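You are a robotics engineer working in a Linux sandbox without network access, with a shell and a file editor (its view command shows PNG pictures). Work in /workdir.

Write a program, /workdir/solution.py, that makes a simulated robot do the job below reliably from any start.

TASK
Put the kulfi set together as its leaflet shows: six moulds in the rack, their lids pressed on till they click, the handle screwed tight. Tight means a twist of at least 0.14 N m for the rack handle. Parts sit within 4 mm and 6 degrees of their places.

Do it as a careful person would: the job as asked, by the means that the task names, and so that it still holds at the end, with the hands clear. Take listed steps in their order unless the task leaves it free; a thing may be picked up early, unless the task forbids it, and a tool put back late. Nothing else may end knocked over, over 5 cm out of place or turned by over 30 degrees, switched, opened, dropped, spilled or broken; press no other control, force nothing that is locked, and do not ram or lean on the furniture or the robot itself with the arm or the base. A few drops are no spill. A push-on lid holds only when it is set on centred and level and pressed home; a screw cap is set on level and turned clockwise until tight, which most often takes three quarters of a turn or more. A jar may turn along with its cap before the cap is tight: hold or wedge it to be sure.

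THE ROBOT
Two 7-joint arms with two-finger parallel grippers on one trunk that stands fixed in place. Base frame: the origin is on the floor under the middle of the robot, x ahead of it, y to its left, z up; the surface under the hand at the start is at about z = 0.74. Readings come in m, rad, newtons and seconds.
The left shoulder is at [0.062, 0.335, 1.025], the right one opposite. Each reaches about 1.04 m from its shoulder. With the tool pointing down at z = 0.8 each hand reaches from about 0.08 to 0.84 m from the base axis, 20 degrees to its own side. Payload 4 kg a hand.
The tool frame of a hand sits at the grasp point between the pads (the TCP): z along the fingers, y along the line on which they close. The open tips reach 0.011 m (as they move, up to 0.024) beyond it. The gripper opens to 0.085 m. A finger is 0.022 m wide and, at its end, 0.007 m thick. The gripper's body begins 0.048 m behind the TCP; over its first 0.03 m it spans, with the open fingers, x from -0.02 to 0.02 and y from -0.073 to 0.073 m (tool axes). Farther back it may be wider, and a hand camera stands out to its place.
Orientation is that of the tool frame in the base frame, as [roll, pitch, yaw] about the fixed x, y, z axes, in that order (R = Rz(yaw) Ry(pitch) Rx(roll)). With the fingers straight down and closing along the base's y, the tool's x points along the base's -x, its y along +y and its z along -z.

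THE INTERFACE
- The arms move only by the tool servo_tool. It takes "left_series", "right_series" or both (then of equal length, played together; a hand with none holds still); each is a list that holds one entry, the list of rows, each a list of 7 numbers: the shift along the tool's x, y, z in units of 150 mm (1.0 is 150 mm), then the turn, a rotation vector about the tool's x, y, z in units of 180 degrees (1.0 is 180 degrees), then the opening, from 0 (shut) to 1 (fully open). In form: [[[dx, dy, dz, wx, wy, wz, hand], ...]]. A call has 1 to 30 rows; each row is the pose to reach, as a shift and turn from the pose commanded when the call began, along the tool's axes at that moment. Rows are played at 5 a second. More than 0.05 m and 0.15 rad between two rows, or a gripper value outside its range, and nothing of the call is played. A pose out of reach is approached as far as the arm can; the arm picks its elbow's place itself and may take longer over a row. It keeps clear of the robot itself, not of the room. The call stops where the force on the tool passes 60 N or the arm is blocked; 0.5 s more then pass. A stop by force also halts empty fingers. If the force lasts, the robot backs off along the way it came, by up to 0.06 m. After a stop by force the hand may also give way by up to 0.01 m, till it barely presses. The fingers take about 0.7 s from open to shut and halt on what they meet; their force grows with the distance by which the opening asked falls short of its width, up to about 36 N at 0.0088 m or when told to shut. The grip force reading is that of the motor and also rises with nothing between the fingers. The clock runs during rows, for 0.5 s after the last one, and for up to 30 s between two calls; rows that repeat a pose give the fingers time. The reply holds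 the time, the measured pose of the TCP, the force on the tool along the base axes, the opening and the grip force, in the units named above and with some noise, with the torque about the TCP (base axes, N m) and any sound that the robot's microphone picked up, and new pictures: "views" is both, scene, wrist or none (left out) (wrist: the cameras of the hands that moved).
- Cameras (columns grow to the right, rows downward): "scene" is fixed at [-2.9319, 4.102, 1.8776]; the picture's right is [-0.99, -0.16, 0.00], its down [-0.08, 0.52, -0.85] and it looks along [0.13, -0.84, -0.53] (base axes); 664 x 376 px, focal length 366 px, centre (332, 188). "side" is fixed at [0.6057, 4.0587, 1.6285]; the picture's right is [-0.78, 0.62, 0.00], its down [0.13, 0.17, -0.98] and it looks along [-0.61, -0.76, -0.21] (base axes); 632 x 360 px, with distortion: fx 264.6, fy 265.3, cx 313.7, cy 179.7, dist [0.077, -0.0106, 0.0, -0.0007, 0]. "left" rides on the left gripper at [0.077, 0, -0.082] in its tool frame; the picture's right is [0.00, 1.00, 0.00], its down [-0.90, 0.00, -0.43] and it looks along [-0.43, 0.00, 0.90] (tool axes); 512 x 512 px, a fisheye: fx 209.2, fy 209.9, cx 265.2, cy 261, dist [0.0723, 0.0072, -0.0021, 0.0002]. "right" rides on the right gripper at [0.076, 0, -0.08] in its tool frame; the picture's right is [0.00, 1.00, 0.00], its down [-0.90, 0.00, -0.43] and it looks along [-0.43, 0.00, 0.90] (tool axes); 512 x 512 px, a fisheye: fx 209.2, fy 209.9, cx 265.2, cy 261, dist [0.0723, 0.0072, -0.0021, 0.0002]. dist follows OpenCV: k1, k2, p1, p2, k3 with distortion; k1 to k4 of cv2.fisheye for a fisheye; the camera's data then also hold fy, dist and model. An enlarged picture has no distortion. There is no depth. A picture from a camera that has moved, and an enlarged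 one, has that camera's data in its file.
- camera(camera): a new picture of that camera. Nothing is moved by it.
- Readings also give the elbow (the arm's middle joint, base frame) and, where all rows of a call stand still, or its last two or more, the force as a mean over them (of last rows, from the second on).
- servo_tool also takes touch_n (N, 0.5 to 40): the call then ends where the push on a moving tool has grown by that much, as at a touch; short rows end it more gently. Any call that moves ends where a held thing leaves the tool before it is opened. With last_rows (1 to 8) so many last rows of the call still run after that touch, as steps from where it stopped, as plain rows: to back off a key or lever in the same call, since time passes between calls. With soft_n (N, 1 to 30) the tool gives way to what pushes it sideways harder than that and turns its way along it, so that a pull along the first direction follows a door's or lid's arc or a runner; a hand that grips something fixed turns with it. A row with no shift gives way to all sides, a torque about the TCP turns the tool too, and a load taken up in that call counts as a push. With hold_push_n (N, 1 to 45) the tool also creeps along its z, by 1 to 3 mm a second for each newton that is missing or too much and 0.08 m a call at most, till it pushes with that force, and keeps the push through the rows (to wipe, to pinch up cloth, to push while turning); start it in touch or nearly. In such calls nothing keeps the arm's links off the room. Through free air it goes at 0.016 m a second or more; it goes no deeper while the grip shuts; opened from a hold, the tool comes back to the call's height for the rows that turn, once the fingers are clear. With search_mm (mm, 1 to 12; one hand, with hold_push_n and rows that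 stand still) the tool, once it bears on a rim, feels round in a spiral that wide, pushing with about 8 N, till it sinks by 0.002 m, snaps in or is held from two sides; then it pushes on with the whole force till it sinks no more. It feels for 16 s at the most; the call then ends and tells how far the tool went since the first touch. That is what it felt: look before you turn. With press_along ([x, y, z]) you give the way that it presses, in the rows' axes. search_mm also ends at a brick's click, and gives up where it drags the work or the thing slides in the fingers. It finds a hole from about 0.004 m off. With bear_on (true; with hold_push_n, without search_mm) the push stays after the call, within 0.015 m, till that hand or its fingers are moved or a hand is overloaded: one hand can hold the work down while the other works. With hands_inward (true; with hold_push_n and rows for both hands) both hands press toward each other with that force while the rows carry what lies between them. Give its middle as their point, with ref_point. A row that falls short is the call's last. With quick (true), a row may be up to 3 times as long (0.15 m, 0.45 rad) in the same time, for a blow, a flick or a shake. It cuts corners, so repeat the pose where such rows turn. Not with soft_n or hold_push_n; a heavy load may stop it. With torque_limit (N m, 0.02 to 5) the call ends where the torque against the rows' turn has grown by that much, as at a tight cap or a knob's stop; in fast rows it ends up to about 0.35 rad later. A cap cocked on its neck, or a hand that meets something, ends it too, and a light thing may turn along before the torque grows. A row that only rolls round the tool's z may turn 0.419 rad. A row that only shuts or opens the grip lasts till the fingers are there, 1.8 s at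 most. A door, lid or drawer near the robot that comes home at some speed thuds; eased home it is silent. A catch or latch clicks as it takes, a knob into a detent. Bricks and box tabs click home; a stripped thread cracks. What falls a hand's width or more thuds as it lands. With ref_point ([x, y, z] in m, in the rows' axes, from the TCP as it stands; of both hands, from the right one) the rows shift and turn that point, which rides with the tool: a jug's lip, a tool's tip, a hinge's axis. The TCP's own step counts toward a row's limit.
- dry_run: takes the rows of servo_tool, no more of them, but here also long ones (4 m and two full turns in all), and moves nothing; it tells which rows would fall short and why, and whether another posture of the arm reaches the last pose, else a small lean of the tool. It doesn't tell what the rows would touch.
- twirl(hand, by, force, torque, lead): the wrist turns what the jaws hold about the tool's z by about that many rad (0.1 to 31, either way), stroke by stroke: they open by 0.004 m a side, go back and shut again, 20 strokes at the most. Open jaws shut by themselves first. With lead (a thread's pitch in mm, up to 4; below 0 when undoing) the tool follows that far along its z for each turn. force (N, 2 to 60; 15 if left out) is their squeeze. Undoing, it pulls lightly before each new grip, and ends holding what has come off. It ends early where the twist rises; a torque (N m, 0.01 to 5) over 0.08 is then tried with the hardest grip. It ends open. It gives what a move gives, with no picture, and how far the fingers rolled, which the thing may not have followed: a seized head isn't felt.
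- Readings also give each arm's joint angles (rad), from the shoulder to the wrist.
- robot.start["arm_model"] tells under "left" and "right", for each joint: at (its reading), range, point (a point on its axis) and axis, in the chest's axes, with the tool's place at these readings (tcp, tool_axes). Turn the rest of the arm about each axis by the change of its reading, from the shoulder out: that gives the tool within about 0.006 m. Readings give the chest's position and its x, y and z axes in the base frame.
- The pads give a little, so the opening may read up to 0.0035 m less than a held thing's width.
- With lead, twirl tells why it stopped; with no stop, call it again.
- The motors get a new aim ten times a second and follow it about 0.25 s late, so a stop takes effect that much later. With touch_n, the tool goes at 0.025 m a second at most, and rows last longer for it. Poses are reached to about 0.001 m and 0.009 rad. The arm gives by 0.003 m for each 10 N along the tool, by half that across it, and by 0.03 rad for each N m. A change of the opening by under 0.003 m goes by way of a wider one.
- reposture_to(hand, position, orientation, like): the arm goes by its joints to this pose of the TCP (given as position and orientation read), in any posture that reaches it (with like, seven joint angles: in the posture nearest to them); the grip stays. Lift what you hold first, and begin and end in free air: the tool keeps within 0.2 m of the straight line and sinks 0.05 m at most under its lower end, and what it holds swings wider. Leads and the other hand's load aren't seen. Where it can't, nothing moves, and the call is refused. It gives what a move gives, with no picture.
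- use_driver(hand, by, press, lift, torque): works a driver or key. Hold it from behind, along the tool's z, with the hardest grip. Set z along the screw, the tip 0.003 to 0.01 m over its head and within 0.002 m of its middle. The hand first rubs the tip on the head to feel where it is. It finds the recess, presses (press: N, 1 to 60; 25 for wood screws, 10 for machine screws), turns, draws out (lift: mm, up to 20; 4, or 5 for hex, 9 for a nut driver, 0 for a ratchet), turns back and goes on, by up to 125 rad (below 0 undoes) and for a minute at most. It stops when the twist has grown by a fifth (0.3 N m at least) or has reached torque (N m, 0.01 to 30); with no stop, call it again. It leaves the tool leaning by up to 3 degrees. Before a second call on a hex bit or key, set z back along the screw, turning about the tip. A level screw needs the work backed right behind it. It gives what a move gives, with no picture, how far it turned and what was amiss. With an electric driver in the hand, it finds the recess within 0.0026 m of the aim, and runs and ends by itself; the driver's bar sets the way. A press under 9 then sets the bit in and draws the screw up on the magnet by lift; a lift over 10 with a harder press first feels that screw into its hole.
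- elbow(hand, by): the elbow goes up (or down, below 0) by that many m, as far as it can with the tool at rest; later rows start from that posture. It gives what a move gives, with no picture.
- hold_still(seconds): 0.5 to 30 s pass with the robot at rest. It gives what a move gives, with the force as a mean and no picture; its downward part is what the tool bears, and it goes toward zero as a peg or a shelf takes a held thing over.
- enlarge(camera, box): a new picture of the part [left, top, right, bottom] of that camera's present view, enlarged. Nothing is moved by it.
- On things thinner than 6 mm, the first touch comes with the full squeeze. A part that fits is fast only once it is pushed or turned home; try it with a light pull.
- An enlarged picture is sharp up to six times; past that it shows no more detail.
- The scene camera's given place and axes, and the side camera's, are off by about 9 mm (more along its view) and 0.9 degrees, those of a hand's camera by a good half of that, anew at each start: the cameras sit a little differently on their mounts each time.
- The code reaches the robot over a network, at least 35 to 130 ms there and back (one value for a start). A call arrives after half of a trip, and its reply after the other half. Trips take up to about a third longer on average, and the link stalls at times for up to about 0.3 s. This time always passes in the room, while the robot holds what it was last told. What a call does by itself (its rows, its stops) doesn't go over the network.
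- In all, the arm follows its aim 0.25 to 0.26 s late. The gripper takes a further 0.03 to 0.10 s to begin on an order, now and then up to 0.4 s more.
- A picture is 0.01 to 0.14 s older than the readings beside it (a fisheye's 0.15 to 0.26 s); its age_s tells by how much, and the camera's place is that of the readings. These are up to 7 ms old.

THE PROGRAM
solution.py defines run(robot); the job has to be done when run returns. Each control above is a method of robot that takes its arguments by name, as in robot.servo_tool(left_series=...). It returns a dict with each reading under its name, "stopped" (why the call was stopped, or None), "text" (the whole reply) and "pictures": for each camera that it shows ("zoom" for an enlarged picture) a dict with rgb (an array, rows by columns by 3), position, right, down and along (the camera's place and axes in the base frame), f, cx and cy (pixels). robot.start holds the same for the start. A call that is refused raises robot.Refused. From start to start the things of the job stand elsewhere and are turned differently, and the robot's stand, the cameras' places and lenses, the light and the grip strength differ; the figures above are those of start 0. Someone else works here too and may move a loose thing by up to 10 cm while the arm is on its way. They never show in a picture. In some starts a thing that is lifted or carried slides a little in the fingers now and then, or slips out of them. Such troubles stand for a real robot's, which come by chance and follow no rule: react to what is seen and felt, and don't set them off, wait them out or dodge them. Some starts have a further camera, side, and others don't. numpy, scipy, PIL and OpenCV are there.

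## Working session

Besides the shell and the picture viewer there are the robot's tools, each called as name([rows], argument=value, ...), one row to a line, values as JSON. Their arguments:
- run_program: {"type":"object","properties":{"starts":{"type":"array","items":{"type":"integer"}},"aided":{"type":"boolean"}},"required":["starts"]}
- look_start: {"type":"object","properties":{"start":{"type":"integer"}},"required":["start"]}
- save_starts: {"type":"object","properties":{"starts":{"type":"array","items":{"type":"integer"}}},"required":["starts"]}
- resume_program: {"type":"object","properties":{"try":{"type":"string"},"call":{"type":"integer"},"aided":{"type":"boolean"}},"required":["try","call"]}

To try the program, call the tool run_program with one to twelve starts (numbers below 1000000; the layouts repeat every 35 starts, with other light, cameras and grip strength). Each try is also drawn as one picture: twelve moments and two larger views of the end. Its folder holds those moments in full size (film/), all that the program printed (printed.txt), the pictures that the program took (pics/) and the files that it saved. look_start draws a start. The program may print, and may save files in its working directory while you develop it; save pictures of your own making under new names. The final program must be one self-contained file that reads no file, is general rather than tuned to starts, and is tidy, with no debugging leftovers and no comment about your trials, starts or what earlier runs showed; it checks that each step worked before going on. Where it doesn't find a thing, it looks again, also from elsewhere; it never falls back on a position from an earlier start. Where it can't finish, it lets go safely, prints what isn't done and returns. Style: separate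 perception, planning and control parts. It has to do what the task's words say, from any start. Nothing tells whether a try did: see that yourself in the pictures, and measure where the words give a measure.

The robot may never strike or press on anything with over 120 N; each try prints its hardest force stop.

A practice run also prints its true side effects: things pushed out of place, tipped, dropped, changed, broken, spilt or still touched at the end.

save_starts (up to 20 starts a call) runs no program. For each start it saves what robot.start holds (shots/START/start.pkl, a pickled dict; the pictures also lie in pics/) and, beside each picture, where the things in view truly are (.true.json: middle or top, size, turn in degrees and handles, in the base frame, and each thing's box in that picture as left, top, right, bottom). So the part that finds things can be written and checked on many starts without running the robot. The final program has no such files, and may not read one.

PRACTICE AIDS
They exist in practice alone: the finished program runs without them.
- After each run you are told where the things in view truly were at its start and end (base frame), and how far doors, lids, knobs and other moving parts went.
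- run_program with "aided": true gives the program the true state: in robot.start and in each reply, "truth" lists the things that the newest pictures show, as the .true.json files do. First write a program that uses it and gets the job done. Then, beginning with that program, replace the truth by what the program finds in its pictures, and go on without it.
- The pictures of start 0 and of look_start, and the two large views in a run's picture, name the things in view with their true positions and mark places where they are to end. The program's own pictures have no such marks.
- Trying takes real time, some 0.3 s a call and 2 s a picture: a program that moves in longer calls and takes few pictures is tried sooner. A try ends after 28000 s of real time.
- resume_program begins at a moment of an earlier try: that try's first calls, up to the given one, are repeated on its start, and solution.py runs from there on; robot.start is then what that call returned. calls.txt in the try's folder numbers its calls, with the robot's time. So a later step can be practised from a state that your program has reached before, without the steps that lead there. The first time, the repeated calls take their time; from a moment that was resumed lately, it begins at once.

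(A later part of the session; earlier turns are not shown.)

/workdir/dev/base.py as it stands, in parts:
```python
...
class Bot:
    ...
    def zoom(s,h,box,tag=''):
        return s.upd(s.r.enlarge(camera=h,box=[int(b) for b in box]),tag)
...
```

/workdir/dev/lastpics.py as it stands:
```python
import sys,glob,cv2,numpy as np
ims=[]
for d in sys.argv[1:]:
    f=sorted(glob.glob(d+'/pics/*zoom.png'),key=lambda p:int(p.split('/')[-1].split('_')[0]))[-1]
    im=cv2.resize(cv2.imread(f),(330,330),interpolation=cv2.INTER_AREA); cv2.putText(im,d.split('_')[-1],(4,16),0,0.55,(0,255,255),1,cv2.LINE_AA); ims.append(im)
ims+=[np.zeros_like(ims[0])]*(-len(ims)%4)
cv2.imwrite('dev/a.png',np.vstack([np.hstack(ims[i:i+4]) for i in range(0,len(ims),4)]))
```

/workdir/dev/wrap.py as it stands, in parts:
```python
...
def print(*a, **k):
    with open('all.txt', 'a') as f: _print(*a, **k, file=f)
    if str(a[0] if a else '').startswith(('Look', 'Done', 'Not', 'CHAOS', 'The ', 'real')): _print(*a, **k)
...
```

run_program(starts=[304,307,308,310,339,342,343,345,301,305,306,311], aided=false)

```text
start 304: the program ran to its end; ended at 1099 s after 589 calls; force stops 0; side effects: none; picture: runs/033_start304/film.png
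truly, at the start (base frame, m): kulfi rack middle [0.613, -0.139, 0.773], turned -85.0 degrees; kulfi mould middle [0.516, 0.025, 0.752], turned 166.0 degrees; kulfi mould middle [0.514, -0.348, 0.752], turned -42.0 degrees; kulfi mould middle [0.598, 0.071, 0.752], turned 174.0 degrees; kulfi mould middle [0.597, -0.302, 0.752], turned -10.0 degrees; kulfi mould middle [0.714, 0.032, 0.752], turned 152.0 degrees; kulfi mould middle [0.687, -0.321, 0.752], turned -18.0 degrees; green mould lid middle [0.538, 0.211, 0.747], turned -49.0 degrees; yellow mould lid middle [0.746, -0.438, 0.747], turned 125.0 degrees; pink mould lid middle [0.377, -0.036, 0.747], turned -113.0 degrees; green mould lid middle [0.313, -0.331, 0.747], turned -84.0 degrees; yellow mould lid middle [0.826, 0.156, 0.747], turned 7.0 degrees; pink mould lid middle [0.607, -0.416, 0.747], turned -142.0 degrees; rack handle middle [0.44, -0.254, 0.783], turned -48.0 degrees; pan support middle [0.595, 0.38, 0.766], turned -90.0 degrees; crown cover middle [0.715, 0.255, 0.747], turned -90.0 degrees
truly, at the end (base frame, m): kulfi rack middle [0.614, -0.14, 0.773], turned -86.0 degrees; kulfi mould middle [0.663, -0.107, 0.787], turned -72.0 degrees; kulfi mould middle [0.567, -0.173, 0.787], turned 64.0 degrees; kulfi mould middle [0.665, -0.166, 0.787], turned -86.0 degrees; kulfi mould middle [0.619, -0.199, 0.787], turned 4.0 degrees; kulfi mould middle [0.611, -0.083, 0.787], turned -86.0 degrees; kulfi mould middle [0.562, -0.114, 0.787], turned -39.0 degrees; green mould lid middle [0.611, -0.083, 0.829], turned -90.0 degrees; yellow mould lid middle [0.665, -0.166, 0.829], turned -169.0 degrees; pink mould lid middle [0.663, -0.107, 0.829], turned 131.0 degrees; green mould lid middle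 [0.619, -0.199, 0.829], turned 11.0 degrees; yellow mould lid middle [0.562, -0.114, 0.829], turned -34.0 degrees; pink mould lid middle [0.567, -0.173, 0.829], turned 178.0 degrees; rack handle middle [0.614, -0.14, 0.837], turned -28.0 degrees; pan support middle [0.595, 0.38, 0.766], turned -90.0 degrees
Done; the handle was tightened with 0.35 N m.

start 307: the program ran to its end; ended at 1136 s after 626 calls; force stops 0; side effects: none; picture: runs/033_start307/film.png
truly, at the start (base frame, m): kulfi rack middle [0.735, -0.119, 0.773], turned -91.0 degrees; kulfi mould middle [0.486, 0.06, 0.752], turned 173.0 degrees; kulfi mould middle [0.501, -0.305, 0.752], turned -22.0 degrees; kulfi mould middle [0.578, 0.083, 0.752], turned 147.0 degrees; kulfi mould middle [0.599, -0.28, 0.752], turned -8.0 degrees; kulfi mould middle [0.744, 0.065, 0.752], turned 130.0 degrees; kulfi mould middle [0.692, -0.295, 0.752], turned -54.0 degrees; green mould lid middle [0.457, -0.112, 0.747], turned 90.0 degrees; yellow mould lid middle [0.806, -0.421, 0.747], turned 113.0 degrees; pink mould lid middle [0.504, 0.21, 0.747], turned -180.0 degrees; green mould lid middle [0.475, -0.188, 0.747], turned 29.0 degrees; yellow mould lid middle [0.593, 0.211, 0.747], turned -96.0 degrees; pink mould lid middle [0.555, -0.137, 0.747], turned -129.0 degrees; rack handle middle [0.735, 0.188, 0.783], turned -140.0 degrees; pan support middle [0.595, 0.38, 0.766], turned -90.0 degrees; crown cover middle [0.715, 0.255, 0.747], turned -90.0 degrees
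truly, at the end (base frame, m): kulfi rack middle [0.734, -0.118, 0.773], turned -94.0 degrees; kulfi mould middle [0.729, -0.176, 0.787], turned 27.0 degrees; kulfi mould middle [0.738, -0.058, 0.787], turned -36.0 degrees; kulfi mould middle [0.687, -0.085, 0.787], turned -35.0 degrees; kulfi mould middle [0.781, -0.149, 0.787], turned 41.0 degrees; kulfi mould middle [0.682, -0.142, 0.787], turned 10.0 degrees; green mould lid middle [0.729, -0.176, 0.829], turned 40.0 degrees; yellow mould lid middle [0.781, -0.149, 0.829], turned 138.0 degrees; pink mould lid middle [0.787, -0.093, 0.829], turned 55.0 degrees; green mould lid middle [0.738, -0.058, 0.829], turned -50.0 degrees; yellow mould lid middle [0.687, -0.085, 0.829], turned -85.0 degrees; pink mould lid middle [0.682, -0.142, 0.829], turned -89.0 degrees; rack handle middle [0.734, -0.118, 0.837], turned -62.0 degrees; pan support middle [0.595, 0.38, 0.766], turned -90.0 degrees
Looking again, since the handle slipped out of the left hand.
Done; the handle was tightened with 0.23 N m.

start 308: the program ran to its end; ended at 1073 s after 605 calls; force stops 0; side effects: none; picture: runs/033_start308/film.png
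truly, at the start (base frame, m): kulfi rack middle [0.59, -0.134, 0.773], turned -93.0 degrees; kulfi mould middle [0.507, 0.04, 0.752], turned 166.0 degrees; kulfi mould middle [0.541, -0.333, 0.752], turned -25.0 degrees; kulfi mould middle [0.61, 0.043, 0.752], turned 178.0 degrees; kulfi mould middle [0.616, -0.315, 0.752], turned -8.0 degrees; kulfi mould middle [0.758, 0.057, 0.752], turned 162.0 degrees; kulfi mould middle [0.704, -0.305, 0.752], turned 1.0 degrees; green mould lid middle [0.652, 0.137, 0.747], turned 80.0 degrees; yellow mould lid middle [0.68, -0.446, 0.747], turned -108.0 degrees; pink mould lid middle [0.374, 0.056, 0.747], turned 155.0 degrees; green mould lid middle [0.445, -0.219, 0.747], turned 155.0 degrees; yellow mould lid middle [0.736, -0.053, 0.747], turned -141.0 degrees; pink mould lid middle [0.748, -0.194, 0.747], turned 34.0 degrees; rack handle middle [0.715, 0.147, 0.783], turned 27.0 degrees; crown cover middle [0.715, 0.255, 0.747], turned -90.0 degrees; pan support middle [0.595, 0.38, 0.766], turned -90.0 degrees
truly, at the end (base frame, m): kulfi rack middle [0.591, -0.133, 0.773], turned -95.0 degrees; kulfi mould middle [0.586, -0.191, 0.787], turned -4.0 degrees; kulfi mould middle [0.639, -0.167, 0.787], turned 129.0 degrees; kulfi mould middle [0.543, -0.1, 0.787], turned 24.0 degrees; kulfi mould middle [0.596, -0.075, 0.787], turned -51.0 degrees; kulfi mould middle [0.54, -0.158, 0.787], turned 10.0 degrees; kulfi mould middle [0.644, -0.108, 0.787], turned -50.0 degrees; green mould lid middle [0.596, -0.075, 0.829], turned 78.0 degrees; yellow mould lid middle [0.543, -0.1, 0.829], turned -112.0 degrees; pink mould lid middle [0.54, -0.158, 0.829], turned 77.0 degrees; green mould lid middle [0.586, -0.191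, 0.829], turned 166.0 degrees; yellow mould lid middle [0.639, -0.167, 0.829], turned -99.0 degrees; pink mould lid middle [0.644, -0.108, 0.829], turned -30.0 degrees; rack handle middle [0.591, -0.133, 0.837], turned -43.0 degrees; pan support middle [0.595, 0.38, 0.766], turned -90.0 degrees
Looking again, since the handle slipped out of the left hand.
Done; the handle was tightened with 0.26 N m.

start 310: the program ran to its end; ended at 990 s after 554 calls; force stops 0; side effects: none; picture: runs/033_start310/film.png
truly, at the start (base frame, m): kulfi rack middle [0.6, -0.109, 0.773], turned -91.0 degrees; kulfi mould middle [0.467, -0.039, 0.752], turned 156.0 degrees; kulfi mould middle [0.498, -0.297, 0.752], turned -38.0 degrees; kulfi mould middle [0.595, 0.044, 0.752], turned 159.0 degrees; kulfi mould middle [0.605, -0.305, 0.752], turned -19.0 degrees; kulfi mould middle [0.702, 0.059, 0.752], turned 130.0 degrees; kulfi mould middle [0.685, -0.338, 0.752], turned -41.0 degrees; green mould lid middle [0.428, -0.201, 0.747], turned 174.0 degrees; yellow mould lid middle [0.765, -0.169, 0.747], turned -142.0 degrees; pink mould lid middle [0.406, 0.148, 0.747], turned 73.0 degrees; green mould lid middle [0.524, -0.443, 0.747], turned 25.0 degrees; yellow mould lid middle [0.527, 0.122, 0.747], turned 59.0 degrees; pink mould lid middle [0.79, -0.338, 0.747], turned 57.0 degrees; rack handle middle [0.776, -0.051, 0.783], turned -1.0 degrees; crown cover middle [0.715, 0.255, 0.747], turned -90.0 degrees; pan support middle [0.595, 0.38, 0.766], turned -90.0 degrees
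truly, at the end (base frame, m): kulfi rack middle [0.595, -0.109, 0.773], turned -94.0 degrees; kulfi mould middle [0.647, -0.085, 0.787], turned 116.0 degrees; kulfi mould middle [0.643, -0.141, 0.787], turned 71.0 degrees; kulfi mould middle [0.6, -0.05, 0.787], turned -78.0 degrees; kulfi mould middle [0.544, -0.133, 0.787], turned -37.0 degrees; kulfi mould middle [0.591, -0.168, 0.787], turned 11.0 degrees; kulfi mould middle [0.547, -0.075, 0.787], turned -18.0 degrees; green mould lid middle [0.591, -0.168, 0.829], turned -176.0 degrees; yellow mould lid middle [0.547, -0.075, 0.829], turned -101.0 degrees; pink mould lid middle [0.544, -0.133, 0.829], turned 98.0 degrees; green mould lid middle [0.6, -0.05, 0.829], turned 95.0 degrees; yellow mould lid middle [0.643, -0.141, 0.829], turned -5.0 degrees; pink mould lid middle [0.647, -0.085, 0.829], turned 8.0 degrees; rack handle middle [0.595, -0.109, 0.837], turned -49.0 degrees; pan support middle [0.595, 0.38, 0.766], turned -90.0 degrees
Done; the handle was tightened with 0.27 N m.

start 339: the program ran to its end; ended at 1171 s after 657 calls; force stops 0; side effects: none; picture: runs/033_start339/film.png
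truly, at the start (base frame, m): kulfi rack middle [0.613, -0.139, 0.773], turned -85.0 degrees; kulfi mould middle [0.516, 0.025, 0.752], turned 166.0 degrees; kulfi mould middle [0.514, -0.348, 0.752], turned -42.0 degrees; kulfi mould middle [0.598, 0.071, 0.752], turned 174.0 degrees; kulfi mould middle [0.597, -0.302, 0.752], turned -10.0 degrees; kulfi mould middle [0.714, 0.032, 0.752], turned 152.0 degrees; kulfi mould middle [0.687, -0.321, 0.752], turned -18.0 degrees; green mould lid middle [0.538, 0.211, 0.747], turned -49.0 degrees; yellow mould lid middle [0.746, -0.438, 0.747], turned 125.0 degrees; pink mould lid middle [0.377, -0.036, 0.747], turned -113.0 degrees; green mould lid middle [0.313, -0.331, 0.747], turned -84.0 degrees; yellow mould lid middle [0.826, 0.156, 0.747], turned 7.0 degrees; pink mould lid middle [0.607, -0.416, 0.747], turned -142.0 degrees; rack handle middle [0.44, -0.254, 0.783], turned -48.0 degrees
truly, at the end (base frame, m): kulfi rack middle [0.613, -0.139, 0.773], turned -86.0 degrees; kulfi mould middle [0.661, -0.108, 0.787], turned -72.0 degrees; kulfi mould middle [0.566, -0.172, 0.787], turned 65.0 degrees; kulfi mould middle [0.665, -0.164, 0.787], turned -87.0 degrees; kulfi mould middle [0.618, -0.198, 0.787], turned 5.0 degrees; kulfi mould middle [0.61, -0.081, 0.787], turned -86.0 degrees; kulfi mould middle [0.56, -0.114, 0.787], turned -40.0 degrees; green mould lid middle [0.61, -0.081, 0.829], turned -90.0 degrees; yellow mould lid middle [0.665, -0.164, 0.829], turned 176.0 degrees; pink mould lid middle [0.661, -0.108, 0.829], turned 132.0 degrees; green mould lid middle [0.618, -0.198, 0.829], turned 11.0 degrees; yellow mould lid middle [0.56, -0.114, 0.829], turned -77.0 degrees; pink mould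 lid middle [0.566, -0.172, 0.829], turned 177.0 degrees; rack handle middle [0.613, -0.139, 0.837], turned -28.0 degrees; pan support middle [0.595, 0.38, 0.766], turned -90.0 degrees
Looking again, since the right fingers shut to 0.000 m, which doesn't fit the yellow lid.
Looking again, since the yellow lid slipped out of the left hand.
Done; the handle was tightened with 0.24 N m.

start 342: the program ran to its end; ended at 1042 s after 580 calls; force stops 0; side effects: none; picture: runs/033_start342/film.png
truly, at the start (base frame, m): kulfi rack middle [0.735, -0.118, 0.773], turned -91.0 degrees; kulfi mould middle [0.486, 0.06, 0.752], turned 173.0 degrees; kulfi mould middle [0.501, -0.305, 0.752], turned -22.0 degrees; kulfi mould middle [0.578, 0.084, 0.752], turned 147.0 degrees; kulfi mould middle [0.599, -0.28, 0.752], turned -8.0 degrees; kulfi mould middle [0.744, 0.065, 0.752], turned 130.0 degrees; kulfi mould middle [0.692, -0.295, 0.752], turned -54.0 degrees; green mould lid middle [0.457, -0.112, 0.747], turned 90.0 degrees; yellow mould lid middle [0.806, -0.421, 0.747], turned 113.0 degrees; pink mould lid middle [0.504, 0.21, 0.747], turned -180.0 degrees; green mould lid middle [0.475, -0.188, 0.747], turned 29.0 degrees; yellow mould lid middle [0.592, 0.212, 0.747], turned -96.0 degrees; pink mould lid middle [0.555, -0.137, 0.747], turned -129.0 degrees; rack handle middle [0.735, 0.188, 0.783], turned -140.0 degrees; pan support middle [0.595, 0.38, 0.766], turned -90.0 degrees; crown cover middle [0.715, 0.255, 0.747], turned -90.0 degrees
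truly, at the end (base frame, m): kulfi rack middle [0.658, -0.081, 0.773], turned -96.0 degrees; kulfi mould middle [0.605, -0.106, 0.787], turned -35.0 degrees; kulfi mould middle [0.712, -0.056, 0.787], turned -37.0 degrees; kulfi mould middle [0.706, -0.114, 0.787], turned 40.0 degrees; kulfi mould middle [0.665, -0.023, 0.787], turned -37.0 degrees; kulfi mould middle [0.612, -0.048, 0.787], turned -35.0 degrees; kulfi mould middle [0.653, -0.14, 0.787], turned -5.0 degrees; green mould lid middle [0.653, -0.14, 0.829], turned 39.0 degrees; yellow mould lid middle [0.612, -0.048, 0.829], turned -177.0 degrees; pink mould lid middle [0.712, -0.056, 0.829], turned -170.0 degrees; green mould lid middle [0.665, -0.023, 0.829], turned -21.0 degrees; yellow mould lid middle [0.706, -0.114, 0.829], turned -84.0 degrees; pink mould lid middle [0.605, -0.106, 0.829], turned -59.0 degrees; rack handle middle [0.658, -0.081, 0.837], turned -145.0 degrees; pan support middle [0.595, 0.38, 0.766], turned -90.0 degrees
Looking again, since the left camera's views of the rack don't agree.
Done; the handle was tightened with 0.38 N m.

start 343: the program ran to its end; ended at 1049 s after 597 calls; force stops 0; side effects: none; picture: runs/033_start343/film.png
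truly, at the start (base frame, m): kulfi rack middle [0.59, -0.134, 0.773], turned -93.0 degrees; kulfi mould middle [0.507, 0.04, 0.752], turned 166.0 degrees; kulfi mould middle [0.541, -0.333, 0.752], turned -25.0 degrees; kulfi mould middle [0.61, 0.043, 0.752], turned 178.0 degrees; kulfi mould middle [0.616, -0.315, 0.752], turned -8.0 degrees; kulfi mould middle [0.758, 0.057, 0.752], turned 162.0 degrees; kulfi mould middle [0.704, -0.305, 0.752], turned 1.0 degrees; green mould lid middle [0.652, 0.137, 0.747], turned 80.0 degrees; yellow mould lid middle [0.68, -0.446, 0.747], turned -108.0 degrees; pink mould lid middle [0.374, 0.056, 0.747], turned 155.0 degrees; green mould lid middle [0.445, -0.219, 0.747], turned 155.0 degrees; yellow mould lid middle [0.736, -0.053, 0.747], turned -141.0 degrees; pink mould lid middle [0.748, -0.194, 0.747], turned 34.0 degrees; rack handle middle [0.715, 0.147, 0.783], turned 27.0 degrees; crown cover middle [0.715, 0.255, 0.747], turned -90.0 degrees; pan support middle [0.595, 0.38, 0.766], turned -90.0 degrees
truly, at the end (base frame, m): kulfi rack middle [0.564, -0.087, 0.773], turned -98.0 degrees; kulfi mould middle [0.571, -0.03, 0.787], turned -68.0 degrees; kulfi mould middle [0.51, -0.11, 0.787], turned 23.0 degrees; kulfi mould middle [0.611, -0.123, 0.787], turned 128.0 degrees; kulfi mould middle [0.519, -0.051, 0.787], turned -7.0 degrees; kulfi mould middle [0.557, -0.145, 0.787], turned 6.0 degrees; kulfi mould middle [0.618, -0.064, 0.787], turned -51.0 degrees; green mould lid middle [0.557, -0.145, 0.829], turned 55.0 degrees; yellow mould lid middle [0.519, -0.051, 0.829], turned -115.0 degrees; pink mould lid middle [0.51, -0.11, 0.829], turned 148.0 degrees; green mould lid middle [0.571, -0.03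, 0.829], turned 163.0 degrees; yellow mould lid middle [0.611, -0.123, 0.829], turned -116.0 degrees; pink mould lid middle [0.618, -0.064, 0.829], turned 101.0 degrees; rack handle middle [0.564, -0.087, 0.837], turned -7.0 degrees; pan support middle [0.595, 0.38, 0.766], turned -90.0 degrees
Looking again, since the left camera's views of the rack don't agree.
Done; the handle was tightened with 0.23 N m.

start 345: the program ran to its end; ended at 996 s after 576 calls; force stops 0; side effects: none; picture: runs/033_start345/film.png
truly, at the start (base frame, m): kulfi rack middle [0.6, -0.109, 0.773], turned -91.0 degrees; kulfi mould middle [0.467, -0.039, 0.752], turned 156.0 degrees; kulfi mould middle [0.498, -0.297, 0.752], turned -38.0 degrees; kulfi mould middle [0.595, 0.044, 0.752], turned 159.0 degrees; kulfi mould middle [0.605, -0.305, 0.752], turned -19.0 degrees; kulfi mould middle [0.702, 0.059, 0.752], turned 130.0 degrees; kulfi mould middle [0.685, -0.338, 0.752], turned -41.0 degrees; green mould lid middle [0.428, -0.201, 0.747], turned 174.0 degrees; yellow mould lid middle [0.765, -0.169, 0.747], turned -142.0 degrees; pink mould lid middle [0.406, 0.148, 0.747], turned 73.0 degrees; green mould lid middle [0.524, -0.443, 0.747], turned 25.0 degrees; yellow mould lid middle [0.527, 0.123, 0.747], turned 59.0 degrees; pink mould lid middle [0.79, -0.338, 0.747], turned 57.0 degrees; rack handle middle [0.776, -0.051, 0.783], turned -1.0 degrees; crown cover middle [0.715, 0.255, 0.747], turned -90.0 degrees; pan support middle [0.595, 0.38, 0.766], turned -90.0 degrees
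truly, at the end (base frame, m): kulfi rack middle [0.601, -0.108, 0.773], turned -93.0 degrees; kulfi mould middle [0.654, -0.081, 0.787], turned 117.0 degrees; kulfi mould middle [0.651, -0.14, 0.787], turned 72.0 degrees; kulfi mould middle [0.605, -0.049, 0.787], turned -79.0 degrees; kulfi mould middle [0.549, -0.135, 0.787], turned -34.0 degrees; kulfi mould middle [0.598, -0.166, 0.787], turned 13.0 degrees; kulfi mould middle [0.552, -0.075, 0.787], turned -18.0 degrees; green mould lid middle [0.598, -0.166, 0.829], turned -178.0 degrees; yellow mould lid middle [0.552, -0.075, 0.829], turned -99.0 degrees; pink mould lid middle [0.549, -0.135, 0.829], turned 96.0 degrees; green mould lid middle [0.605, -0.049, 0.829], turned 111.0 degrees; yellow mould lid middle [0.651, -0.14, 0.829], turned -3.0 degrees; pink mould lid middle [0.654, -0.081, 0.829], turned 85.0 degrees; rack handle middle [0.601, -0.108, 0.837], turned -22.0 degrees; pan support middle [0.595, 0.38, 0.766], turned -90.0 degrees
Looking again, since the handle slipped out of the left hand.
Done; the handle was tightened with 0.31 N m.

start 301: the program ran to its end; ended at 976 s after 543 calls; force stops 0; side effects: none; picture: runs/033_start301/film.png
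truly, at the start (base frame, m): kulfi rack middle [0.577, -0.134, 0.773], turned -92.0 degrees; kulfi mould middle [0.515, 0.042, 0.752], turned 165.0 degrees; kulfi mould middle [0.533, -0.306, 0.752], turned -3.0 degrees; kulfi mould middle [0.619, 0.04, 0.752], turned 146.0 degrees; kulfi mould middle [0.617, -0.327, 0.752], turned -10.0 degrees; kulfi mould middle [0.762, -0.088, 0.752], turned 128.0 degrees; kulfi mould middle [0.707, -0.291, 0.752], turned -44.0 degrees; green mould lid middle [0.436, 0.009, 0.747], turned -117.0 degrees; yellow mould lid middle [0.746, -0.433, 0.747], turned -84.0 degrees; pink mould lid middle [0.771, 0.151, 0.747], turned 9.0 degrees; green mould lid middle [0.793, -0.193, 0.747], turned -159.0 degrees; yellow mould lid middle [0.506, 0.217, 0.747], turned -62.0 degrees; pink mould lid middle [0.422, -0.388, 0.747], turned 113.0 degrees; rack handle middle [0.446, -0.281, 0.783], turned 34.0 degrees; crown cover middle [0.715, 0.255, 0.747], turned -90.0 degrees; pan support middle [0.595, 0.38, 0.766], turned -90.0 degrees
truly, at the end (base frame, m): kulfi rack middle [0.577, -0.135, 0.773], turned -93.0 degrees; kulfi mould middle [0.581, -0.076, 0.787], turned -91.0 degrees; kulfi mould middle [0.625, -0.167, 0.787], turned 71.0 degrees; kulfi mould middle [0.628, -0.107, 0.787], turned -78.0 degrees; kulfi mould middle [0.528, -0.103, 0.787], turned -32.0 degrees; kulfi mould middle [0.526, -0.16, 0.787], turned 29.0 degrees; kulfi mould middle [0.574, -0.193, 0.787], turned -3.0 degrees; green mould lid middle [0.581, -0.076, 0.829], turned -150.0 degrees; yellow mould lid middle [0.528, -0.103, 0.829], turned 19.0 degrees; pink mould lid middle [0.526, -0.16, 0.829], turned -38.0 degrees; green mould lid middle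 [0.574, -0.193, 0.829], turned -162.0 degrees; yellow mould lid middle [0.625, -0.167, 0.829], turned -95.0 degrees; pink mould lid middle [0.628, -0.107, 0.829], turned 179.0 degrees; rack handle middle [0.577, -0.135, 0.837], turned 31.0 degrees; pan support middle [0.595, 0.38, 0.766], turned -90.0 degrees
Done; the handle was tightened with 0.31 N m.

start 305: the program ran to its end; ended at 981 s after 555 calls; force stops 0; side effects: none; picture: runs/033_start305/film.png
truly, at the start (base frame, m): kulfi rack middle [0.597, -0.11, 0.773], turned -87.0 degrees; kulfi mould middle [0.455, 0.043, 0.752], turned -168.0 degrees; kulfi mould middle [0.51, -0.325, 0.752], turned -10.0 degrees; kulfi mould middle [0.595, 0.089, 0.752], turned -165.0 degrees; kulfi mould middle [0.59, -0.304, 0.752], turned -13.0 degrees; kulfi mould middle [0.767, 0.026, 0.752], turned 167.0 degrees; kulfi mould middle [0.772, -0.301, 0.752], turned -18.0 degrees; green mould lid middle [0.648, 0.199, 0.747], turned 14.0 degrees; yellow mould lid middle [0.719, -0.388, 0.747], turned -98.0 degrees; pink mould lid middle [0.796, -0.074, 0.747], turned 69.0 degrees; green mould lid middle [0.504, -0.434, 0.747], turned -107.0 degrees; yellow mould lid middle [0.542, 0.227, 0.747], turned 153.0 degrees; pink mould lid middle [0.628, -0.425, 0.747], turned -106.0 degrees; rack handle middle [0.433, -0.295, 0.783], turned -44.0 degrees; crown cover middle [0.715, 0.255, 0.747], turned -90.0 degrees
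truly, at the end (base frame, m): kulfi rack middle [0.596, -0.111, 0.773], turned -87.0 degrees; kulfi mould middle [0.594, -0.053, 0.787], turned -85.0 degrees; kulfi mould middle [0.546, -0.085, 0.787], turned -12.0 degrees; kulfi mould middle [0.645, -0.079, 0.787], turned -74.0 degrees; kulfi mould middle [0.547, -0.142, 0.787], turned -27.0 degrees; kulfi mould middle [0.6, -0.168, 0.787], turned 0.0 degrees; kulfi mould middle [0.647, -0.136, 0.787], turned -72.0 degrees; green mould lid middle [0.594, -0.053, 0.829], turned 17.0 degrees; yellow mould lid middle [0.647, -0.137, 0.829], turned -50.0 degrees; pink mould lid middle [0.547, -0.142, 0.829], turned 147.0 degrees; green mould lid middle [0.6, -0.168, 0.829], turned -164.0 degrees; yellow mould lid middle [0.546, -0.085, 0.829], turned 126.0 degrees; pink mould lid middle [0.645, -0.079, 0.829], turned -59.0 degrees; rack handle middle [0.596, -0.111, 0.837], turned -72.0 degrees; pan support middle [0.595, 0.38, 0.766], turned -90.0 degrees
Done; the handle was tightened with 0.32 N m.

start 306: the program ran to its end; ended at 1084 s after 605 calls; force stops 0; side effects: none; picture: runs/033_start306/film.png
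truly, at the start (base frame, m): kulfi rack middle [0.57, -0.176, 0.773], turned -78.0 degrees; kulfi mould middle [0.505, 0.018, 0.752], turned 176.0 degrees; kulfi mould middle [0.529, -0.382, 0.752], turned -45.0 degrees; kulfi mould middle [0.602, 0.003, 0.752], turned 149.0 degrees; kulfi mould middle [0.621, -0.373, 0.752], turned -18.0 degrees; kulfi mould middle [0.734, 0.022, 0.752], turned 150.0 degrees; kulfi mould middle [0.749, -0.248, 0.752], turned -46.0 degrees; green mould lid middle [0.831, -0.019, 0.747], turned 10.0 degrees; yellow mould lid middle [0.419, -0.233, 0.747], turned 176.0 degrees; pink mould lid middle [0.684, 0.127, 0.747], turned -11.0 degrees; green mould lid middle [0.363, -0.392, 0.747], turned -57.0 degrees; yellow mould lid middle [0.54, 0.135, 0.747], turned 124.0 degrees; pink mould lid middle [0.748, -0.355, 0.747], turned -96.0 degrees; rack handle middle [0.711, -0.128, 0.783], turned 28.0 degrees; pan support middle [0.595, 0.33, 0.766], turned -90.0 degrees; crown cover middle [0.715, 0.205, 0.747], turned -90.0 degrees
truly, at the end (base frame, m): kulfi rack middle [0.57, -0.175, 0.773], turned -79.0 degrees; kulfi mould middle [0.559, -0.118, 0.787], turned -78.0 degrees; kulfi mould middle [0.527, -0.213, 0.787], turned 56.0 degrees; kulfi mould middle [0.614, -0.138, 0.787], turned -78.0 degrees; kulfi mould middle [0.515, -0.157, 0.787], turned -37.0 degrees; kulfi mould middle [0.581, -0.234, 0.787], turned -4.0 degrees; kulfi mould middle [0.625, -0.195, 0.787], turned 131.0 degrees; green mould lid middle [0.559, -0.118, 0.829], turned 67.0 degrees; yellow mould lid middle [0.515, -0.157, 0.829], turned 172.0 degrees; pink mould lid middle [0.527, -0.213, 0.829], turned 4.0 degrees; green mould lid middle [0.581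, -0.234, 0.829], turned 32.0 degrees; yellow mould lid middle [0.625, -0.195, 0.829], turned 106.0 degrees; pink mould lid middle [0.614, -0.138, 0.829], turned -137.0 degrees; rack handle middle [0.57, -0.175, 0.837], turned 25.0 degrees; pan support middle [0.595, 0.33, 0.766], turned -90.0 degrees
Looking again, since the pink lid slipped out of the right hand.
Done; the handle was tightened with 0.35 N m.

start 311: the program ran to its end; ended at 1015 s after 575 calls; force stops 0; side effects: none; picture: runs/033_start311/film.png
truly, at the start (base frame, m): kulfi rack middle [0.62, -0.136, 0.773], turned 171.0 degrees; kulfi mould middle [0.462, -0.063, 0.752], turned 144.0 degrees; kulfi mould middle [0.425, -0.232, 0.752], turned -34.0 degrees; kulfi mould middle [0.589, 0.033, 0.752], turned 159.0 degrees; kulfi mould middle [0.602, -0.299, 0.752], turned -17.0 degrees; kulfi mould middle [0.779, -0.002, 0.752], turned 159.0 degrees; kulfi mould middle [0.699, -0.317, 0.752], turned -42.0 degrees; green mould lid middle [0.682, 0.14, 0.747], turned 91.0 degrees; yellow mould lid middle [0.777, -0.372, 0.747], turned -116.0 degrees; pink mould lid middle [0.479, 0.139, 0.747], turned -166.0 degrees; green mould lid middle [0.789, -0.28, 0.747], turned -149.0 degrees; yellow mould lid middle [0.582, 0.222, 0.747], turned 44.0 degrees; pink mould lid middle [0.584, -0.431, 0.747], turned 144.0 degrees; rack handle middle [0.765, -0.153, 0.783], turned -65.0 degrees; crown cover middle [0.715, 0.255, 0.747], turned -90.0 degrees; pan support middle [0.595, 0.38, 0.766], turned -90.0 degrees
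truly, at the end (base frame, m): kulfi rack middle [0.62, -0.137, 0.773], turned 169.0 degrees; kulfi mould middle [0.677, -0.148, 0.787], turned -85.0 degrees; kulfi mould middle [0.601, -0.082, 0.787], turned -43.0 degrees; kulfi mould middle [0.657, -0.094, 0.787], turned -70.0 degrees; kulfi mould middle [0.582, -0.179, 0.787], turned -12.0 degrees; kulfi mould middle [0.641, -0.192, 0.787], turned 20.0 degrees; kulfi mould middle [0.563, -0.127, 0.787], turned -27.0 degrees; green mould lid middle [0.601, -0.082, 0.829], turned 135.0 degrees; yellow mould lid middle [0.677, -0.148, 0.829], turned -37.0 degrees; pink mould lid middle [0.657, -0.094, 0.829], turned 109.0 degrees; green mould lid middle [0.641, -0.192, 0.829], turned -100.0 degrees; yellow mould lid middle [0.563, -0.127, 0.829], turned -27.0 degrees; pink mould lid middle [0.582, -0.179, 0.829], turned 164.0 degrees; rack handle middle [0.62, -0.137, 0.837], turned -42.0 degrees; pan support middle [0.595, 0.38, 0.766], turned -90.0 degrees
Looking again, since the left fingers shut to 0.000 m, which doesn't fit the green lid.
Done; the handle was tightened with 0.24 N m.
```

```bash
cd /workdir && python dev/lastpics.py runs/033_* && cp dev/a.png dev/b.png && python - <<'E'
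import glob,json,cv2,numpy as np
ims=[]
for s in (342,343):
    F=sorted(glob.glob(f'runs/033_start{s}/pics/*zoom.png'),key=lambda p:int(p.split('/')[-1].split('_')[0]))[2:8]
    for f in F:
        j=json.load(open(f[:-3]+'json')); print(s,f.split('/')[-1],j['position'],j['along'])
        im=cv2.resize(cv2.imread(f),(260,260),interpolation=cv2.INTER_AREA); cv2.putText(im,f'{s} '+f.split('/')[-1][:3],(4,16),0,0.55,(0,255,255),1,cv2.LINE_AA); ims.append(im)
cv2.imwrite('dev/a.png',np.vstack([np.hstack(ims[i:i+6]) for i in (0,6)]))
E
```

```text
342 013_zoom.png [0.6709, -0.2408, 1.0469] [0.1639, 0.2887, -0.9433]
342 017_zoom.png [0.7282, -0.0678, 1.0791] [-0.0894, -0.2774, -0.9566]
342 022_zoom.png [0.7351, -0.0181, 1.0658] [-0.1565, -0.2795, -0.9473]
342 027_zoom.png [0.6395, -0.0327, 0.9977] [0.4409, -0.2121, -0.8721]
342 034_zoom.png [0.6662, -0.0791, 1.0089] [0.1666, -0.2747, -0.947]
342 038_zoom.png [0.5814, -0.1683, 1.0336] [0.4018, 0.2731, -0.8741]
343 013_zoom.png [0.6627, -0.0927, 1.0728] [-0.3739, -0.2166, -0.9018]
343 017_zoom.png [0.4939, -0.1316, 1.0658] [0.2806, -0.1574, -0.9468]
343 022_zoom.png [0.5927, -0.1367, 1.0843] [-0.0936, 0.1547, -0.9835]
343 027_zoom.png [0.55, -0.0113, 0.9985] [0.2753, -0.4065, -0.8712]
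343 033_zoom.png [0.5934, -0.1331, 1.0233] [-0.1583, -0.0892, -0.9833]
343 038_zoom.png [0.6411, 0.021, 1.0332] [-0.2802, -0.4066, -0.8696]
```

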